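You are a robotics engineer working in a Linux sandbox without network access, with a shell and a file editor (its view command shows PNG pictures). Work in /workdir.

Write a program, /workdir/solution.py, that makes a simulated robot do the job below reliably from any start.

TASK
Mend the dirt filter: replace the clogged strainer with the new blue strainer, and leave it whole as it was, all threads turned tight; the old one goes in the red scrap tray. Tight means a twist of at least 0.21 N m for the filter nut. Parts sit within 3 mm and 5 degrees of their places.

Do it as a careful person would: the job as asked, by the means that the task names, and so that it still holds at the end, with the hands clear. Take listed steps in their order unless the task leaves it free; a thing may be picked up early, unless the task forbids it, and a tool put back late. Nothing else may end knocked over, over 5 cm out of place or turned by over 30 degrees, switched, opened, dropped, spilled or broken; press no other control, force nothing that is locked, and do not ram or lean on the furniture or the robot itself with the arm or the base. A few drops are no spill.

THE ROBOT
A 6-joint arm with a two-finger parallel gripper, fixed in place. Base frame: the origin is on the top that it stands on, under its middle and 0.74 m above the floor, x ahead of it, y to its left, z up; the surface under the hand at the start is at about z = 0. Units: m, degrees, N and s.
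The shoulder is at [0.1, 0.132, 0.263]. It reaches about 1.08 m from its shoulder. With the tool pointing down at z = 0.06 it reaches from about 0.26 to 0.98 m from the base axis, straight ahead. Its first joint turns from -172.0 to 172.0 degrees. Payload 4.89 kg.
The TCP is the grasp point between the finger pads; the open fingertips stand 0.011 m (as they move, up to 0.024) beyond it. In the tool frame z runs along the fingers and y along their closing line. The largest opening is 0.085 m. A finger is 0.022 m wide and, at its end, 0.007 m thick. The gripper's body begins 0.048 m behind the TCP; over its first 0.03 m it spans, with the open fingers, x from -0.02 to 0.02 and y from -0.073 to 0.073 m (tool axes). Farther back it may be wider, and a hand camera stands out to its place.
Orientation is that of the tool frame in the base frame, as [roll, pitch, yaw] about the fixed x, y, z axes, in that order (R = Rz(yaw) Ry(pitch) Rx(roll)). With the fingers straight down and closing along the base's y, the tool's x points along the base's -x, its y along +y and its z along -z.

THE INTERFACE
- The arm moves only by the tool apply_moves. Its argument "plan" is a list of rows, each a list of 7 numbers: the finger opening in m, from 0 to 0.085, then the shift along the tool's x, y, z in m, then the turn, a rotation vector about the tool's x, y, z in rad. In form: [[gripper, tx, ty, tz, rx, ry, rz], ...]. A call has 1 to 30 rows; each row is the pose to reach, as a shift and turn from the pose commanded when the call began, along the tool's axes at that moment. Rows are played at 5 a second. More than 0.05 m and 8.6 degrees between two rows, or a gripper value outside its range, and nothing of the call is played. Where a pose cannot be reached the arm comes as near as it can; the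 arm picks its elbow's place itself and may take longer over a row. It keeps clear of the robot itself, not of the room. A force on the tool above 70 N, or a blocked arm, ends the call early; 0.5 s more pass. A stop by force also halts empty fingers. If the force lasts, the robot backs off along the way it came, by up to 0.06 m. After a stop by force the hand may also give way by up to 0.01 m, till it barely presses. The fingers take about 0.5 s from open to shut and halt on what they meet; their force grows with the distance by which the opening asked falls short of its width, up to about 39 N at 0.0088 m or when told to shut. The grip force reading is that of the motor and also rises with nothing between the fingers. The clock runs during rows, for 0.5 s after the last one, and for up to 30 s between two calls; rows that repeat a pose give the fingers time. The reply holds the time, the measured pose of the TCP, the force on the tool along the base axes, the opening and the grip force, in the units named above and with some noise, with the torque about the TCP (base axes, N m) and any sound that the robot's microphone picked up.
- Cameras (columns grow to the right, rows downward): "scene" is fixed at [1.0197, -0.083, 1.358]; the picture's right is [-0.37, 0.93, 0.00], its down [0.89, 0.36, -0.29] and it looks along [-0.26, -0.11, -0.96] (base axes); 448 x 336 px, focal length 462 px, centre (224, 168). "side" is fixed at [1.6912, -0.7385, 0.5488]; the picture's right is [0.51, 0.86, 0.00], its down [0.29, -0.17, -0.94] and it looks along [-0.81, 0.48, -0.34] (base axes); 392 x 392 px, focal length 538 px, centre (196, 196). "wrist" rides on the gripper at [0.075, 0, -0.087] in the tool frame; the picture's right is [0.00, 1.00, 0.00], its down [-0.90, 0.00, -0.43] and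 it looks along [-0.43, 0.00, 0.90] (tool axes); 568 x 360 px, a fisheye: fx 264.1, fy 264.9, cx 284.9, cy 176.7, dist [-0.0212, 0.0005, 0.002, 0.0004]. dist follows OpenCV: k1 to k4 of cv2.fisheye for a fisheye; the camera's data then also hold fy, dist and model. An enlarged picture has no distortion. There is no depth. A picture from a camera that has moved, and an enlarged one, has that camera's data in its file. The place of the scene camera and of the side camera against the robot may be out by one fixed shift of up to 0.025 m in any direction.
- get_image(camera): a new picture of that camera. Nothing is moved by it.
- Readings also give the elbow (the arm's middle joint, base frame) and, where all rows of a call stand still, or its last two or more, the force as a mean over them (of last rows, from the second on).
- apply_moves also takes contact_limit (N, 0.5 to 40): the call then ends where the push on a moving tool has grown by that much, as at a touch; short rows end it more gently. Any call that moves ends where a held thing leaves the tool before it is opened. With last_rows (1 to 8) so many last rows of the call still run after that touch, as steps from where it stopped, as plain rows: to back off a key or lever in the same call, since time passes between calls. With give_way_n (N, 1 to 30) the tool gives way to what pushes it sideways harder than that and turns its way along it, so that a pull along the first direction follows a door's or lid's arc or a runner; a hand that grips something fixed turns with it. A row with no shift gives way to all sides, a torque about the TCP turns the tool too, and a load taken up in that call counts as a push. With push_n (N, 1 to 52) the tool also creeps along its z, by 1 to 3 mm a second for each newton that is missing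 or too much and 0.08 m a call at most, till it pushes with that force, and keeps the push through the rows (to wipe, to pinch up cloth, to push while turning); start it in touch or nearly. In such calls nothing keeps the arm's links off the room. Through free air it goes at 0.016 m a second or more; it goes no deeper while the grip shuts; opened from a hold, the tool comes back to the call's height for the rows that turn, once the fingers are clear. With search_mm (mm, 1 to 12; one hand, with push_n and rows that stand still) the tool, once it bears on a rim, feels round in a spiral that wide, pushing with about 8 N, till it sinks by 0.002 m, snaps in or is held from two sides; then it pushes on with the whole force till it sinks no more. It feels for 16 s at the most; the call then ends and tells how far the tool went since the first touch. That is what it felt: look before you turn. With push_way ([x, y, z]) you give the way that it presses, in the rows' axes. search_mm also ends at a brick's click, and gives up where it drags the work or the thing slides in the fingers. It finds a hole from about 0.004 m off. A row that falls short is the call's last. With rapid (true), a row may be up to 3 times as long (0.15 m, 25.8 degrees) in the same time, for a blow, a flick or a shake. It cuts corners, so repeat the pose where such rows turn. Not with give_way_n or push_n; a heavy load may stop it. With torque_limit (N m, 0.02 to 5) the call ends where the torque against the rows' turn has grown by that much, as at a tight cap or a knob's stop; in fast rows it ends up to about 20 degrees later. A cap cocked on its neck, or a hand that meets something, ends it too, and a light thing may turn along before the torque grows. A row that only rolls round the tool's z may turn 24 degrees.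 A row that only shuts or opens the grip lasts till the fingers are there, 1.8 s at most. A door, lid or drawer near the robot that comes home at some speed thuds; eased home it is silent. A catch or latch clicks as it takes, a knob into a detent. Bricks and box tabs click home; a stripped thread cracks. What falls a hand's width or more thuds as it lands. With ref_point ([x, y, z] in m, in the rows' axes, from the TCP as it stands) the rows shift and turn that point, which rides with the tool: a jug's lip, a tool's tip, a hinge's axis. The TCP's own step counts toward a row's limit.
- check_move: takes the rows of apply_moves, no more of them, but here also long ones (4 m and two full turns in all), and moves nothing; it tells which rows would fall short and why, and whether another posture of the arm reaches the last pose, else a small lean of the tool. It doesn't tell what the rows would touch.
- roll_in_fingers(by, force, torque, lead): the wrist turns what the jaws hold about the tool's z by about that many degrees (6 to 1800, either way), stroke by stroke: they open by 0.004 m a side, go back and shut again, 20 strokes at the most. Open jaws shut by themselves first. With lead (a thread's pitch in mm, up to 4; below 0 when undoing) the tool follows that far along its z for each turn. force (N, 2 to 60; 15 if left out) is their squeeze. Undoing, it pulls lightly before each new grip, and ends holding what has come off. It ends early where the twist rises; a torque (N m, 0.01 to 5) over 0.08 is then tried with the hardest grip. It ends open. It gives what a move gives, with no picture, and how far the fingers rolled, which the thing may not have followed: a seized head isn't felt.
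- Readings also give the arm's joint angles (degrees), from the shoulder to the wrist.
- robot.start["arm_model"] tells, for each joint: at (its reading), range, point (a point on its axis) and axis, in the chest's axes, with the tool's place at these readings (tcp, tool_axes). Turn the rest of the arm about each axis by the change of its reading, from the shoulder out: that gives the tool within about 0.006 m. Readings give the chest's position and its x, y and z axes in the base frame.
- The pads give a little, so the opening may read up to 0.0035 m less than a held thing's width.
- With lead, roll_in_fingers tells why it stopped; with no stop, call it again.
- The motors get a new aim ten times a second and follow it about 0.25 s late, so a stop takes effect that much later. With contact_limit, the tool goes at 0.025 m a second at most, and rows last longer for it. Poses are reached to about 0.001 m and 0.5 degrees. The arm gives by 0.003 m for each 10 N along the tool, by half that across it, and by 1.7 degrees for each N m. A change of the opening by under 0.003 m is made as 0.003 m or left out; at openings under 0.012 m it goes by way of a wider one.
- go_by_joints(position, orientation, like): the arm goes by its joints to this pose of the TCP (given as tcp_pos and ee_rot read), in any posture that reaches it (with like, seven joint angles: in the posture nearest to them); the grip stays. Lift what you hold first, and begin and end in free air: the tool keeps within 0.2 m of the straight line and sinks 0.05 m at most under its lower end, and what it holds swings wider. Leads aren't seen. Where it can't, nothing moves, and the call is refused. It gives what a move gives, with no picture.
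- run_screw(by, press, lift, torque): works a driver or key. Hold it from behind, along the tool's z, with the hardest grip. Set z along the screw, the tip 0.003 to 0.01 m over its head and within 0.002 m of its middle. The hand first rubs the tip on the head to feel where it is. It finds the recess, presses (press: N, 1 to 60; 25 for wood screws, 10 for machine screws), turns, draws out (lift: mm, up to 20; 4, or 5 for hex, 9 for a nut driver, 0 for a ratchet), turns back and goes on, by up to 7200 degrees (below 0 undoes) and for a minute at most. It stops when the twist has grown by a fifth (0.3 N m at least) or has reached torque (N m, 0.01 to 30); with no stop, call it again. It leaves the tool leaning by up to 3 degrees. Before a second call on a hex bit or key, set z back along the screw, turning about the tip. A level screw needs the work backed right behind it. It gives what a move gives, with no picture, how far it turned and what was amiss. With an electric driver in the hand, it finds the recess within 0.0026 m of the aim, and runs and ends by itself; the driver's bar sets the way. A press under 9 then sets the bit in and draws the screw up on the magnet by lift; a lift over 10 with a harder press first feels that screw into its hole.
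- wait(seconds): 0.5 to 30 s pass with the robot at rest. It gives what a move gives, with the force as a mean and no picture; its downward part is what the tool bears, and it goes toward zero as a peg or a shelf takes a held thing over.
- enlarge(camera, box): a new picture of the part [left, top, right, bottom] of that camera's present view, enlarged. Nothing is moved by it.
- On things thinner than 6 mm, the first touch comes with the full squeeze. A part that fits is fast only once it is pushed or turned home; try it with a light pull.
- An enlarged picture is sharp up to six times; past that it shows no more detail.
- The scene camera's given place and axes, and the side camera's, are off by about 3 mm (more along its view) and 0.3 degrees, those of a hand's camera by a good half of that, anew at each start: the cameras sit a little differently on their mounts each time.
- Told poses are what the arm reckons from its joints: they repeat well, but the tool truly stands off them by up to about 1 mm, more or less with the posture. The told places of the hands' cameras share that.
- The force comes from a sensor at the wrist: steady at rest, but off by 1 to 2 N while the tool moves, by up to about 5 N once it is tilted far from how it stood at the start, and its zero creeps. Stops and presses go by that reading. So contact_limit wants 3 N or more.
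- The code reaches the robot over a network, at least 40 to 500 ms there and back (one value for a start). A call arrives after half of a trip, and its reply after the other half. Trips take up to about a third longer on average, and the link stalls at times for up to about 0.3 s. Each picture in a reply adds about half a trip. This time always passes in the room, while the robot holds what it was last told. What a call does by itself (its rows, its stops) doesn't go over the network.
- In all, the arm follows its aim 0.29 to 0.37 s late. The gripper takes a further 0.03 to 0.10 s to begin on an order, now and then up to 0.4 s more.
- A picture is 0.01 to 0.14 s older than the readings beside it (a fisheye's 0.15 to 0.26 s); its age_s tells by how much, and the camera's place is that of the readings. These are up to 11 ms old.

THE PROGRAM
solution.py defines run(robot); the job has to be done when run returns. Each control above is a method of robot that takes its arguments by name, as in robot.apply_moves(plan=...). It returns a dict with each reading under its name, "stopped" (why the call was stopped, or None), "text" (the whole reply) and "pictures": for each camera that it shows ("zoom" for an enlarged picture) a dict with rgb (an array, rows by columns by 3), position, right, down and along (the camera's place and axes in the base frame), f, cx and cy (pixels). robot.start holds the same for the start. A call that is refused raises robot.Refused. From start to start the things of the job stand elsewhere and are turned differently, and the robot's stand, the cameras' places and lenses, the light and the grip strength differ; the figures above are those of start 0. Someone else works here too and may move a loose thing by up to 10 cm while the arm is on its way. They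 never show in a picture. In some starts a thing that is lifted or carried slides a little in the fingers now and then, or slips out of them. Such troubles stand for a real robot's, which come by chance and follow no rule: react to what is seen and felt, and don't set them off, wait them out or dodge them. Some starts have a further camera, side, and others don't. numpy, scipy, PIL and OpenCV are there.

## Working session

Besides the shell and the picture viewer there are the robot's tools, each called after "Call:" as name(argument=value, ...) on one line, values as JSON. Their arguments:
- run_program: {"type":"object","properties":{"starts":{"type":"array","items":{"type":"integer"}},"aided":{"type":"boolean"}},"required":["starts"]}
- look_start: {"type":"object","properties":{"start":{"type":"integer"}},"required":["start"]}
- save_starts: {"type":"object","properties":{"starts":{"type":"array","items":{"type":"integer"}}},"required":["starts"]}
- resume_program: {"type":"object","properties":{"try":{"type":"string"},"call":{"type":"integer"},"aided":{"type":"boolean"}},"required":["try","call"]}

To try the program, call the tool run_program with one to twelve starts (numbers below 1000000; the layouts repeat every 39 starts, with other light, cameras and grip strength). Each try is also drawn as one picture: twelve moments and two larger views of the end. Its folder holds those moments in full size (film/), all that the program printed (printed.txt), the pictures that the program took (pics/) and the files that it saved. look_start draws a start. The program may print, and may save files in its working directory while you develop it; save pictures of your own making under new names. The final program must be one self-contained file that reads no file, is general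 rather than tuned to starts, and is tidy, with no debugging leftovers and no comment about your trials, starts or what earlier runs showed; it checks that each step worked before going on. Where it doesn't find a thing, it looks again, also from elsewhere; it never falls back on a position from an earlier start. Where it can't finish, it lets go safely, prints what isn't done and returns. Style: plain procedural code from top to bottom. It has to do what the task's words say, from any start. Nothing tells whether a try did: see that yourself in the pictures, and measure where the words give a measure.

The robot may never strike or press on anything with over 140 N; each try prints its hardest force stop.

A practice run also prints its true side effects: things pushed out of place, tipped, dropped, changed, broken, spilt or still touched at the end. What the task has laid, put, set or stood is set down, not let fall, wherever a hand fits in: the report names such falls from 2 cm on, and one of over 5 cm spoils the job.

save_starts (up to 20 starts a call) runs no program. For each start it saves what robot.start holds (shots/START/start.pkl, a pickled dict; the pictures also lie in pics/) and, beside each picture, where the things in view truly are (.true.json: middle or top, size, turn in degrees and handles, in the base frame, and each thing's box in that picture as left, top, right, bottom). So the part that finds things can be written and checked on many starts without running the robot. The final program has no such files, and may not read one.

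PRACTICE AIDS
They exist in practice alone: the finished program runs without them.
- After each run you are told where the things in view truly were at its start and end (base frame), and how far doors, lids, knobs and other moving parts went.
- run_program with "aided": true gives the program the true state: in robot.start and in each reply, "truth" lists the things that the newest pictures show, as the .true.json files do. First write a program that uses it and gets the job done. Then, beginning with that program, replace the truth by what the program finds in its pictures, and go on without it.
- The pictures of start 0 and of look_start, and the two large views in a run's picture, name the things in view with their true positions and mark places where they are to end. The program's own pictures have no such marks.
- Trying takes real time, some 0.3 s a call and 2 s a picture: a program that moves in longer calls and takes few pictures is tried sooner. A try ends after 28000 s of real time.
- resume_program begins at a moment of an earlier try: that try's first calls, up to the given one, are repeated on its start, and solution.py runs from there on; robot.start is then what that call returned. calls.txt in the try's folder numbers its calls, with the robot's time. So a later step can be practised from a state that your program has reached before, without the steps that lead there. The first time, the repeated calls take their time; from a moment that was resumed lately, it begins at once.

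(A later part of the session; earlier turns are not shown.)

View /workdir/runs/041_start211/film.png

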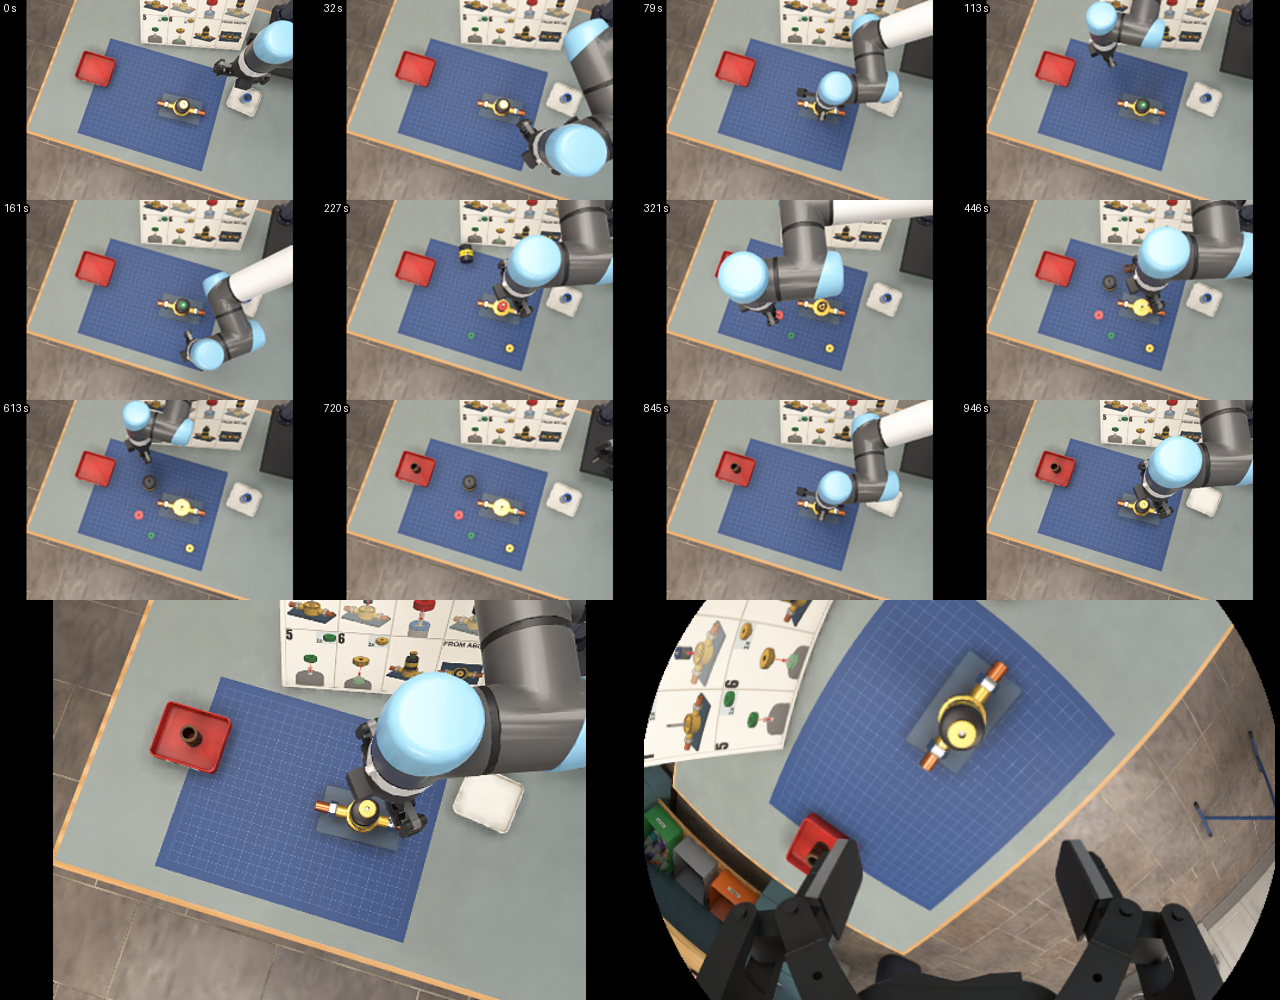

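```bash
cd /workdir && cp solution.py dev/solution_devleaf.py && cp dev/solution_040.py solution.py && ls dev && cat dev/build.sh && wc -l dev/p*.py
```

```text
bak1
bak2
bak3
bak4
bak5
bak6
bak7
brief.py
build.sh
cal0.py
col.py
drops.py
e1.py
e2.py
e3.py
e4.py
e5.py
e6.py
geo.py
lib.py
mkbodies.py
mkset.py
offline.py
p1_model.py
p2_vision.py
p3_motion.py
p4_find.py
p4b_fallen.py
p5_job.py
qual.py
sol_012.py
sol_016.py
sol_019.py
solution_038.py
solution_040.py
solution_devleaf.py
sub.py
t1.py
t10.py
t11.py
t12.py
t13.py
t14.py
t15.py
t16.py
t17.py
t18.py
t19.py
t2.py
t20.py
t21.py
t22.py
t23.py
t24.py
t25.py
t25show.py
t26.py
t3.py
t30.py
t31.py
t32.py
t33.py
t34.py
t35.py
t36.py
t37.py
t38.py
t38a.py
t38b.py
t39.py
t4.py
t5.py
t6.py
t7.py
t8.py
t9.py
tq.py
v1.py
v2.py
v3.py
v4.py
vis0.py
wides.pkl
wrap.py
x1.py
x2.py
x3.py
x4.py
x5.py
x_leaf.py
x_probe.py
x_test.py
x_test2.py
x_tight.py
yaw.py
#!/bin/bash
cd /workdir/dev
cat p1_model.py p2_vision.py p3_motion.py p4_find.py p4b_fallen.py p5_job.py > ../solution.py
if [ "$1" = dev ]; then
  echo "_TRACED = 'find_filter calibrate free_spot find_scrap_tray is_seated locate search see_body see_in_place spot_upright is_scrapped set_right grip_body turn_over_spot cheapest has_room hint check_grasp pick_up carry set_down put_aside put_in_scrap present_to_stud put_on_stud undo_nut start_nut tighten_nut turn_tight twist back_off give_up'.split()" >> ../solution.py
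  cat wrap.py >> ../solution.py
  [ -n "$2" ] && cat $2 >> ../solution.py
fi
python3 -m py_compile ../solution.py && wc -l ../solution.py; rm -rf ../__pycache__
   85 dev/p1_model.py
  269 dev/p2_vision.py
  181 dev/p3_motion.py
  357 dev/p4_find.py
  185 dev/p4b_fallen.py
  335 dev/p5_job.py
 1412 total
```

```bash
cd /workdir/dev && cat p1_model.py p2_vision.py p3_motion.py
```

```text
"""Replace the clogged strainer of the dirt filter and put the filter together again.

From the bottom up, the stud of the filter head carries the strainer, the ring magnet, the
bowl, the seal collar and the nut. The parts come off one by one and wait on the mat, the
clogged strainer goes in the scrap tray, and the stack is rebuilt on the blue strainer.
Lengths are in m and heights count from the bench top.
"""
from types import SimpleNamespace

import cv2
import numpy as np
from scipy.ndimage import gaussian_filter1d, map_coordinates
from scipy.optimize import least_squares
from scipy.spatial.transform import Rotation

UP = np.array([0.0, 0.0, 1.0])
STUD_TOP = 0.132
PITCH = 0.00125
TIGHT = 0.30            # N m that count as tight, well over the 0.21 asked for
FULL_TWIST = 0.38       # N m at which the tightening ends
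STROKE_END = 160.0      # degrees of the last joint, either way
SEARCH_Z = 0.36         # the hand passes over the leaflet
TRAVEL_Z = 0.19         # the empty hand passes over the filter
NEAR_FILTER = 0.13      # within this of the stud the hand cannot come down freely
LEANS = np.radians([-30, -15, 0, 15, 30, 45, 55])  # at these the camera and the wrist stay off the bench

# hole, rim: radii of the top face, whose rim is bevelled. skirt: depth of the lower outline.
# seat: height of the foot in the filter. meets: height of the foot where the close fit begins.
# hold: height of the TCP over the foot in a grip. squeeze: how far the jaws aim under the width.
# profile: radius and height of the corners. reversible: both ends look alike.
# colour: that of the top face. tint: that of any side, in shade too.
STRAINER = dict(
    hole=0.01245, rim=0.01786, bevel=0.0006, skirt=None, height=0.046, width=0.035,
    seat=0.046, meets=0.053, hold=0.048, squeeze=0.005,
    profile=[(0.018, 0.0), (0.018, 0.046)], reversible=True)
PARTS = {
    "nut": SimpleNamespace(
        hole=0.0042, rim=0.0153, bevel=0.0005, skirt=None, height=0.016, width=0.031,
        seat=0.123, meets=STUD_TOP, hold=0.0255, squeeze=0.0065,
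        profile=[(0.0075, 0.0), (0.0155, 0.0068), (0.0155, 0.015)], reversible=False,
        colour="brass", tint="dark brass"),
    "seal collar": SimpleNamespace(
        hole=0.00454, rim=0.01246, bevel=0.0006, skirt=0.0084, height=0.009, width=0.025,
        seat=0.114, meets=STUD_TOP, hold=0.0255, squeeze=0.0065,
        profile=[(0.0124, 0.0002), (0.0124, 0.0088)], reversible=True,
        colour="green", tint="green"),
    "bowl": SimpleNamespace(
        hole=0.00454, rim=0.0261, bevel=0.00257, skirt=None, height=0.068, width=0.0545,
        seat=0.046, meets=0.068, hold=0.062, squeeze=0.0065,
        profile=[(0.0275, 0.0), (0.0275, 0.061), (0.0261, 0.0654), (0.02, 0.0675)], reversible=False,
        colour="black", tint="black"),
    "ring magnet": SimpleNamespace(
        hole=0.00454, rim=0.01795, bevel=0.0006, skirt=0.0114, height=0.012, width=0.035,
        seat=0.092, meets=STUD_TOP, hold=0.0265, squeeze=0.0065,
        profile=[(0.018, 0.0002), (0.018, 0.0118)], reversible=True,
        colour="red", tint="dark red"),
    "clogged strainer": SimpleNamespace(**STRAINER, colour="brown", tint="dark brown"),
    "blue strainer": SimpleNamespace(**STRAINER, colour="blue", tint="blue"),
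}

# Hue (degrees), saturation and value, each from .. to.
COLOURS = {
    "mat": ((208, 242), (0.21, 0.72), (0.15, 1.0)),
    "brass": ((30, 80), (0.10, 0.90), (0.36, 1.0)),
    "dark brass": ((22, 85), (0.18, 1.0), (0.05, 1.0)),
    "yellow": ((35, 70), (0.45, 1.0), (0.35, 1.0)),
    "green": ((100, 170), (0.27, 1.0), (0.10, 1.0)),
    "black": ((0, 360), (0.0, 0.42), (0.0, 0.58)),
    "red": ((345, 375), (0.40, 1.0), (0.18, 1.0)),
    "dark red": ((335, 375), (0.40, 1.0), (0.08, 1.0)),
    "brown": ((10, 52), (0.18, 0.85), (0.08, 0.80)),
    "dark brown": ((0, 55), (0.15, 0.90), (0.05, 0.80)),
    "blue": ((205, 240), (0.27, 1.0), (0.15, 1.0)),
    "white": ((0, 360), (0.0, 0.20), (0.62, 1.0)),
}


class Mishap(Exception):
    """A step did not work and may be tried again."""


class Unfinished(Exception):
    """The job cannot be finished."""


# ---------------------------------------------------------------- pictures

def point(xy, z):
    return np.array([xy[0], xy[1], z], float)


def distance(a, b):
    """Level distance between two places."""
    return float(np.hypot(a[0] - b[0], a[1] - b[1]))


def unit(vectors):
    return vectors / np.maximum(np.linalg.norm(vectors, axis=-1, keepdims=True), 1e-9)


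def heading(angle):
    return np.array([np.cos(angle), np.sin(angle)])


def camera_axes(cam):
    return np.column_stack([cam["right"], cam["down"], cam["along"]])


def remounted(cam, mount):
    """The camera, shifted (m) and turned (rad) along its own axes by the six numbers of mount."""
    axes = camera_axes(cam)
    right, down, along = (axes @ Rotation.from_rotvec(mount[3:]).as_matrix()).T
    return dict(cam, position=cam["position"] + axes @ mount[:3], right=right, down=down, along=along)


def white_gains(cam):
    """Gains for red, green and blue that take off a camera's colour cast: they turn its palest patches grey."""
    pixels = cv2.blur(cam["rgb"], (3, 3)).reshape(-1, 3)
    paleness = pixels.min(axis=1) * (pixels.max(axis=1) < 245)
    white = np.median(pixels[paleness >= np.percentile(paleness, 99)], axis=0) + 1
    return white.mean() / white


def balanced(cam, gains):
    return dict(cam, rgb=cv2.transform(cam["rgb"], np.diag(gains)))


def project(cam, points):
    """Pixel columns and rows of points of the base frame."""
    x, y, z = np.moveaxis((points - cam["position"]) @ camera_axes(cam), -1, 0)
    if cam.get("model") == "fisheye":
        off_axis = np.maximum(np.hypot(x, y), 1e-9)
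        angle = np.arctan2(off_axis, z)
        scale = angle * np.polyval([*cam["dist"][::-1], 1.0], angle ** 2) / off_axis
    else:
        scale = 1.0 / np.maximum(z, 1e-6)
    return cam["cx"] + cam["f"] * x * scale, cam["cy"] + cam.get("fy", cam["f"]) * y * scale


def top_view(cam, middle, half, cell):
    """The picture laid out on the level plane through middle: colours, and each cell's place."""
    steps = np.arange(-round(half / cell), round(half / cell) + 1) * cell
    x, y = np.meshgrid(middle[0] + steps, middle[1] + steps)
    places = np.dstack([x, y, np.full_like(x, middle[2])])
    u, v = project(cam, places)
    return cv2.remap(cam["rgb"], u.astype(np.float32), v.astype(np.float32), cv2.INTER_LINEAR), places


def coloured(rgb, colour):
    hue, saturation, value = cv2.split(cv2.cvtColor(rgb.astype(np.float32) / 255, cv2.COLOR_RGB2HSV))
    (h0, h1), (s0, s1), (v0, v1) = COLOURS[colour]
    return (((hue - h0) % 360 <= h1 - h0) & (saturation >= s0) & (saturation <= s1)
            & (value > v0) & (value <= v1))


def mat_in(rgb):
    """Where a top view shows the mat, without its grid lines and without dark things that look bluish."""
    mask = coloured(rgb, "mat").astype(np.uint8)
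    return cv2.medianBlur(mask * (rgb[..., 2] > 0.5 * cv2.mean(rgb, mask)[2]), 5)


def blobs(mask):
    """The connected patches of a mask, the largest first."""
    _, labels, stats, _ = cv2.connectedComponentsWithStats(mask.astype(np.uint8))
    return [labels == i + 1 for i in np.argsort(-stats[1:, cv2.CC_STAT_AREA])[:40]]


def hull(mask):
    corners = cv2.convexHull(cv2.findNonZero(mask.astype(np.uint8)))
    return cv2.fillConvexPoly(np.zeros(mask.shape, np.uint8), corners, 1) > 0


def depth_inside(mask, cell):
    """How far each cell lies inside the mask."""
    padded = np.pad(mask, 1).astype(np.uint8)
    return cv2.distanceTransform(padded, cv2.DIST_L2, 5)[1:-1, 1:-1] * cell


def ring_candidates(part, cam, around, spread, count):
    """Likely middles of an upright part's top face, within spread of around and at its height."""
    drop = cam["position"][2] - around[2]
    cell = max(0.0003, 0.7 * drop / cam["f"], spread / 200)
    margin = int((part.rim + 0.003) / cell) + 2
    rgb, places = top_view(cam, around, spread + margin * cell, cell)
    shade = cv2.GaussianBlur(np.log(rgb.astype(np.float32) + 20), (0, 0), 1.0)
    dx, dy = cv2.Sobel(shade, -1, 1, 0) / 8, cv2.Sobel(shade, -1, 0, 1) / 8
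    size = len(rgb) - 2 * margin
    inner = np.s_[margin:-margin, margin:-margin]
    shrink = drop / (drop + part.bevel)
    rim_shift = (cam["position"] - around)[:2] * (1 - shrink)
    score = np.zeros((size, size), np.float32)
    for angle in np.arange(20) * np.pi / 20:
        way = heading(angle)
        edge = np.minimum(np.linalg.norm(dx * way[0] + dy * way[1], axis=2), 0.08)
        for offset in (part.hole * way, -part.hole * way,
                       rim_shift + part.rim * shrink * way, rim_shift - part.rim * shrink * way):
            column, row = margin + np.rint(offset / cell).astype(int)
            score += edge[row:row + size, column:column + size]
    radius = np.hypot(*np.meshgrid(*[np.arange(-margin, margin + 1) * cell] * 2))
    face = ((radius > part.hole + 0.001) & (radius < part.rim - 0.001)).astype(np.float32)
    glare = (rgb[..., :2].min(axis=2) > 215) & (part.colour == "brass")
    share = cv2.filter2D((coloured(rgb, part.colour) | glare).astype(np.float32), -1, face / face.sum())[inner]
    score *= share * (share > 0.35)
    found = []
    while len(found) < count and score.max() > 0:
        best = places[inner][np.unravel_index(score.argmax(), score.shape)]
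        found.append(best)
        score[np.linalg.norm(places[inner] - best, axis=2) < part.rim] = 0
    return found


def ring_outline(part, cam, top, axis, on_stud):
    """Samples of a part's visible circles: radius, depth under the top, outward way and kind."""
    away = top - cam["position"]
    away = unit(away - axis * (away @ axis))
    angle = np.linspace(-np.pi, np.pi, 72, endpoint=False)
    ways = np.outer(np.cos(angle), away) + np.outer(np.sin(angle), np.cross(axis, away))
    circles = [(part.hole, 0.0, np.abs(angle) <= np.pi, True),
               (part.rim, part.bevel, np.abs(angle) <= (np.pi if part.colour == "black" else 1.5), False)]
    if part.skirt:
        circles.append((part.rim, part.skirt, np.abs(angle) > 2.1, False))
    samples = [(radius, depth, ways[i], is_hole) for radius, depth, seen, is_hole in circles
               for i in np.flatnonzero(seen)
               if not (on_stud and np.cos(angle[i]) > -0.3 and abs(np.sin(angle[i])) * radius < 0.0052)]
    return [np.array(column) for column in zip(*samples)]


def fit_ring(part, cam, top, on_stud=False, may_lean=False):
    """Fit a part's circles to the picture's edges, starting upright with the top face at top.

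    Gives the top's middle, the part's axis and the share of the outline that was found.
    """
    shade = np.log(cam["rgb"].astype(np.float32) + 20)
    eye = cam["position"]
    start = np.array([*top * 1000, 0.0, 0.0])
    slack = np.array([50, 50, 8] + [12 if may_lean else 0.05] * 2)
    rough = 2.5 if part.colour == "brass" else 1.0

    def pose(q):
        return q[:3] / 1000, Rotation.from_rotvec(np.radians([q[3], q[4], 0])).apply(UP)

    q = start
    for window in (0.002, 0.0012, 0.0008, 0.0006):
        top, axis = pose(q)
        radius, depth, ways, is_hole = ring_outline(part, cam, top, axis, on_stud)
        offsets = np.arange(-1, 1.001, 0.00004 / window) * window
        widths = np.where(is_hole, 1.0, min(rough, 0.002 / window))
        spokes = (top - depth[:, None, None] * axis
                  + (radius[:, None] + np.outer(widths, offsets))[..., None] * ways[:, None])
        u, v = project(cam, spokes)
        profile = np.dstack([map_coordinates(shade[..., k], [v, u], order=1, mode="nearest") for k in range(3)])
        slope = gaussian_filter1d(profile, 3, axis=1, order=1, mode="nearest")
        if part.colour != "black":
            slope[~is_hole] -= 0.8 * slope[~is_hole].mean(axis=2, keepdims=True)
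        strength = np.linalg.norm(slope, axis=2) * (0.7 + 0.3 * np.cos(offsets / window * np.pi / 2))
        peak = strength.argmax(axis=1)
        rows = np.arange(len(peak))
        clear = (strength[rows, peak] > 0.008) & (peak > 2) & (peak < len(offsets) - 3)
        rays = spokes[rows, peak] - eye
        tolerance = np.where(is_hole, 0.00012, 0.00012 * rough)

        def misses(q):
            top, axis = pose(q)
            middles = top - depth[:, None] * axis
            hits = eye + rays * (((middles - eye) @ axis) / (rays @ axis))[:, None]
            return (np.linalg.norm(hits - middles, axis=1) - radius) / tolerance

        q = least_squares(lambda q: np.concatenate([misses(q)[clear], (q - start) / slack]), q,
                          loss="cauchy", f_scale=window / 0.0006, max_nfev=20).x
    found = clear & (np.abs(misses(q)) < 2)
    shares = [found[~is_hole].mean()] + ([found[is_hole].mean()] if is_hole.sum() > 30 else [])
    top, axis = pose(q)
    return SimpleNamespace(top=top, axis=axis, quality=float(np.mean(shares)))


def measure_ring(part, cam, around, spread, rises=(0.0,), on_stud=False, may_lean=False):
    """The part's top face near around, tried at several heights along the line of sight; or None."""
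    sight = around - cam["position"]
    fits = []
    for rise in rises:
        for top in ring_candidates(part, cam, around + sight * rise / sight[2], spread, 1):
            fits.append(fit_ring(part, cam, top, on_stud, may_lean))
        if fits and fits[-1].quality > 0.85:
            break
    best = max(fits, key=lambda fit: fit.quality, default=None)
    return best if best and best.quality > 0.6 else None


def new_patches(part, cam, before):
    """Places where a thing of the part's size and tint has turned up since an earlier picture."""
    cell = 0.0025
    size = part.width / cell
    middle = point(cam["position"] + 0.3 * cam["along"], part.width / 2)
    rgb, places = top_view(cam, middle, 0.55, cell)
    old, _ = top_view(before, middle, 0.55, cell)
    shared = cv2.erode(np.minimum(rgb, old).max(axis=2), None, iterations=3) > 0
    old = old * np.float32(np.median(rgb[shared] / np.maximum(old[shared], 1), axis=0))  # the exposure may differ
    change = np.maximum(rgb - cv2.dilate(old, None), cv2.erode(old, None) - rgb).clip(0)
    new = shared * np.minimum(np.linalg.norm(change, axis=2) / 40, 1)
    patch, tinted = (cv2.GaussianBlur(mask, (0, 0), 0.4 * size) for mask in (new, new * coloured(rgb, part.tint)))
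    score = (patch - cv2.GaussianBlur(new, (0, 0), size)) * np.minimum(3 * tinted / (patch + 0.01), 1)
    found = []
    while score.max() > 0.08:
        found.append(places[np.unravel_index(score.argmax(), score.shape)])
        score[np.linalg.norm(places - found[-1], axis=2) < 0.05] = 0
    return found


def farthest(part, axes, ways):
    """From a part's middle to its farthest point along each way, for each lie of its axis."""
    along = (ways * axes).sum(axis=-1, keepdims=True)
    across = ways - along * axes
    radius, height = np.subtract(part.profile, [0, part.height / 2]).T
    corner = (radius * np.linalg.norm(across, axis=-1, keepdims=True) + height * along).argmax(axis=-1)[..., None]
    return radius[corner] * unit(across) + height[corner] * axes


def outline_match(part, cam, middles, axes, band):
    """For each pose of a part, the share of its outline that has its tint inside and an edge across."""
    sight = middles.mean(axis=0) - cam["position"]
    picture = np.dstack([np.log(cam["rgb"].astype(np.float32) + 20), coloured(cam["rgb"], part.tint)])
    picture = cv2.GaussianBlur(picture, (0, 0), 0.4 * band * cam["f"] / np.linalg.norm(sight))
    ways = Rotation.from_rotvec(np.outer(np.arange(36) * np.pi / 18, unit(sight))).apply(
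        unit(np.cross(sight, [1, 0, 0])))
    outline = middles[:, None] + farthest(part, axes[:, None], ways)
    core, inside, outside = (
        cv2.remap(picture, *np.float32(project(cam, outline + side * ways)), cv2.INTER_LINEAR,
                  borderMode=cv2.BORDER_REPLICATE) for side in (-band - 0.06 * part.height, -band, band))
    tinted = np.maximum(core, inside)[..., 3]  # the very edge of a glossy part takes on the colour round it
    return (tinted * np.tanh(np.linalg.norm((inside - outside)[..., :3], axis=2) / 0.4)).mean(axis=1)


def fit_body(part, cams, around):
    """Fit a part in any pose to pictures, by keeping the best of ever finer random changes."""
    random = np.random.default_rng(0)
    axes = random.normal(size=(150, 3))
    axes[:60, 2] = 0
    axes[60:70] = [UP, -UP] * 5
    axes, middles = unit(axes), np.tile(around, (len(axes), 1))
    stray = 0.015
    for band in np.geomspace(0.005, 0.0008, 14):
        count = len(axes)
        changes = random.normal(size=(2, count, 4500 // count, 3))
        changes[:, :, 0] = 0
        middles, axes = middles[:, None] + stray * changes[0], unit(axes[:, None] + 0.06 * changes[1])
        match = np.mean([outline_match(part, cam, middles.reshape(-1, 3), axes.reshape(-1, 3), band)
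                         for cam in cams], axis=0).reshape(count, -1)
        kept = np.argsort(-match.max(axis=1))[:int(0.85 * count)]
        best = kept, match.argmax(axis=1)[kept]
        middles, axes = middles[best], axes[best]
        stray = max(0.6 * stray, 0.5 * band)
    return SimpleNamespace(middle=middles[0], axis=axes[0], quality=float(match.max()))


# ---------------------------------------------------------------- moving

def note(bot, reply):
    """Keep the readings of a reply."""
    bot.reply = reply
    bot.tcp = np.array(reply["tcp_pos"], float)
    bot.axes = Rotation.from_euler("xyz", reply["ee_rot"], degrees=True).as_matrix()
    bot.roll = reply["joint angles"][-1]


def pointing_down(yaw, lean=0.0):
    """Tool axes with the fingers down, the camera towards yaw and the wrist leaning away from it (rad)."""
    return Rotation.from_euler("xyz", [np.pi, -lean, yaw]).as_matrix()


def yaw_of(axes):
    return np.arctan2(axes[0, 1], -axes[1, 1])


def inward_yaw(place):
    """The yaw that has the camera on the robot's side of a place."""
    return np.arctan2(place[1], place[0]) + np.pi


def within_reach(bot, place, z):
    """The point at height z nearest to a place that the TCP reaches with the hand down."""
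    radius = max(distance(place, bot.column), 1e-6)
    allowed = np.clip(radius, 0.3 if z > 0.25 else 0.1, 0.91 - 0.6 * z ** 2)
    return point(bot.column + (place[:2] - bot.column) * allowed / radius, z)


def play(bot, rows, **limits):
    """Play rows and tell whether the call was stopped. A part lost on the way is a mishap."""
    aim = bot.aim + bot.aim_axes @ rows[-1][1:4]
    aim_axes = bot.aim_axes @ Rotation.from_rotvec(rows[-1][4:]).as_matrix()
    note(bot, bot.robot.apply_moves(plan=[[float(x) for x in row] for row in rows], **limits))
    bot.gap = rows[-1][0]
    # Rows count from the commanded pose, so that is kept, and drawn towards the measured one.
    miss, skew = bot.tcp - aim, Rotation.from_matrix(bot.axes @ aim_axes.T).as_rotvec()
    share = 1.0 if bot.reply["stopped"] or np.linalg.norm(miss) > 0.003 or np.linalg.norm(skew) > 0.03 else 0.25
    bot.aim, bot.aim_axes = aim + share * miss, Rotation.from_rotvec(share * skew).as_matrix() @ aim_axes
    if bot.held and bot.reply["finger_gap"] < bot.gap + 0.0015:
        name, bot.held = bot.held, None
        bot.places[name] = point(bot.tcp, 0.0)
        raise Mishap(f"the {name} slipped out of the fingers")
    return bool(bot.reply["stopped"])


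def way_to(bot, target, axes):
    """The shift and turn, along the tool's axes, from the commanded pose to another."""
    return np.append(bot.aim_axes.T @ (target - bot.aim), Rotation.from_matrix(bot.aim_axes.T @ axes).as_rotvec())


def can_reach(bot, target, axes):
    """Whether the arm gets from here to over a pose and down to it."""
    plan = [[bot.gap, *map(float, way_to(bot, place, axes))] for place in (point(target, TRAVEL_Z), target)]
    return "would fall short" not in bot.robot.check_move(plan=plan)["text"]


def move(bot, target, axes=None, gap=None, step=0.04, contact=None):
    """Move the TCP along a straight line. With contact (N), tell whether it touched on the way."""
    axes = bot.aim_axes if axes is None else axes
    gap = bot.gap if gap is None else gap
    limits = {"contact_limit": contact} if contact else {}
    for _ in range(6):  # a long way takes several calls
        way = way_to(bot, target, axes)
        count = int(max(np.linalg.norm(way[:3]) / step, np.degrees(np.linalg.norm(way[3:])) / 8.3)) + 1
        if play(bot, [[gap, *way * k / count] for k in range(1, min(count, 30) + 1)], **limits):
            if contact:
                return True
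            raise Mishap("a move was stopped: " + bot.reply["stopped"])
        if count <= 30:
            break
    return False


def rise(bot, z):
    if bot.tcp[2] < z - 0.002:
        move(bot, point(bot.aim, z), step=0.03)


def swing_round(bot, target, axes, z):
    """Go to a pose by way of a wide arc, where the elbow clears the robot's stand, and come in at height z."""
    for turn in (0, -30, 30):  # first stretch the arm out, about the way it points
        stretch = 0.55 - distance(bot.tcp, bot.column)
        if stretch > 0.06:
            move(bot, bot.aim + point(stretch * heading(np.radians(bot.reply["joint angles"][0] + turn)), 0.0))
    arc = [point(bot.column + 0.55 * unit(place[:2] - bot.column), max(bot.tcp[2], z))
           for place in np.linspace(bot.tcp, target, 3)]
    for place in (*arc, point(arc[-1], z), point(target, z), target):
        move(bot, place, axes)


def travel(bot, target, axes, gap=None):
    """Go over the filter and the parts to a pose in free air. To a high one, the arm comes as near as it can."""
    overhang = bot.tcp[2] - held_foot(bot)[2] + 0.012 if bot.held else 0.0
    clear_z = max(TRAVEL_Z, STUD_TOP + overhang)
    far = distance(bot.tcp, target) > 0.01
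    if far:
        rise(bot, clear_z)
    face(bot, yaw_of(axes) - inward_yaw(target) + inward_yaw(bot.tcp))
    if far and target[2] < bot.tcp[2] - 0.005:
        move(bot, within_reach(bot, target, bot.tcp[2]), axes, gap)
    move(bot, target, axes, gap)
    high = target[2] > 0.28
    if distance(bot.tcp, target) > (0.12 if high else 0.01) and distance(bot.tcp, bot.column) < 0.55:
        swing_round(bot, target, axes, max(clear_z, target[2]))
    if not high and np.linalg.norm(bot.tcp - target) > 0.01:
        raise Mishap("the arm does not get to its place")


def fly(bot, place):
    """Go high over a place, where the hand passes over everything; empty fingers open."""
    if bot.tcp[2] < SEARCH_Z - 0.01:
        move(bot, within_reach(bot, bot.tcp, SEARCH_Z))
    travel(bot, within_reach(bot, place, SEARCH_Z), pointing_down(inward_yaw(place)), None if bot.held else 0.085)


def roll_rows(gap, degrees, start=(0, 0, 0), shift=(0, 0, 0), pivot=(0, 0, 0), pace=23.5):
    """Rows that roll the tool about the line through pivot while it shifts on from start."""
    count = int(abs(degrees) / pace) + 1
    rows = []
    for share in np.arange(1, count + 1) / count:
        turn = np.radians(degrees) * share * UP
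        swing = pivot - Rotation.from_rotvec(turn).apply(pivot)
        rows.append([gap, *(start + share * np.array(shift) + swing), *turn])
    return rows


def roll_to(bot, roll):
    """Roll the hand in free air till its last joint reads roll."""
    if bot.axes[2, 2] > -0.99:
        move(bot, bot.aim, pointing_down(yaw_of(bot.axes)))
    if play(bot, roll_rows(bot.gap, roll - bot.roll)):
        raise Mishap("a roll of the hand was stopped: " + bot.reply["stopped"])


def face(bot, yaw):
    """Roll the hand to a yaw that lies far off, the way round that keeps its last joint in range."""
    roll = (bot.roll - np.degrees(yaw - yaw_of(bot.aim_axes)) + 180) % 360 - 180
    if abs(roll - bot.roll) > 40:
        roll_to(bot, np.clip(roll, -STROKE_END, STROKE_END))


def set_jaws(bot, gap):
    play(bot, [[gap, 0, 0, 0, 0, 0, 0]])


def close_on(bot, name, width=None):
    """Grip a part and check by the opening that it is between the pads."""
    part = PARTS[name]
    width, opening = width or part.width, bot.gap
    set_jaws(bot, width - part.squeeze)
    if abs(bot.reply["finger_gap"] - width) > 0.003:
        set_jaws(bot, max(opening, width + 0.012))
        raise Mishap(f"the fingers did not close on the {name}")
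    bot.held = name
    axis = bot.aim_axes.T @ UP
    bot.grasp = SimpleNamespace(top=(part.height - part.hold) * axis, axis=axis)


def let_go(bot):
    """Open the fingers round the held part, and keep where it was left."""
    name = bot.held
    bot.places[name] = held_foot(bot)
    bot.held = None
    set_jaws(bot, min(bot.gap + 0.022, 0.085))


def held_foot(bot):
    """The middle of the held part's foot in the base frame."""
    return bot.tcp + bot.axes @ (bot.grasp.top - PARTS[bot.held].height * bot.grasp.axis)


def pose_for(bot, foot, yaw):
    """The TCP's place and axes that have the held part upright with its foot at foot."""
    axes = pointing_down(yaw)
    axes = Rotation.align_vectors([UP], [axes @ bot.grasp.axis])[0].as_matrix() @ axes
    return foot - axes @ (bot.grasp.top - PARTS[bot.held].height * bot.grasp.axis), axes
```

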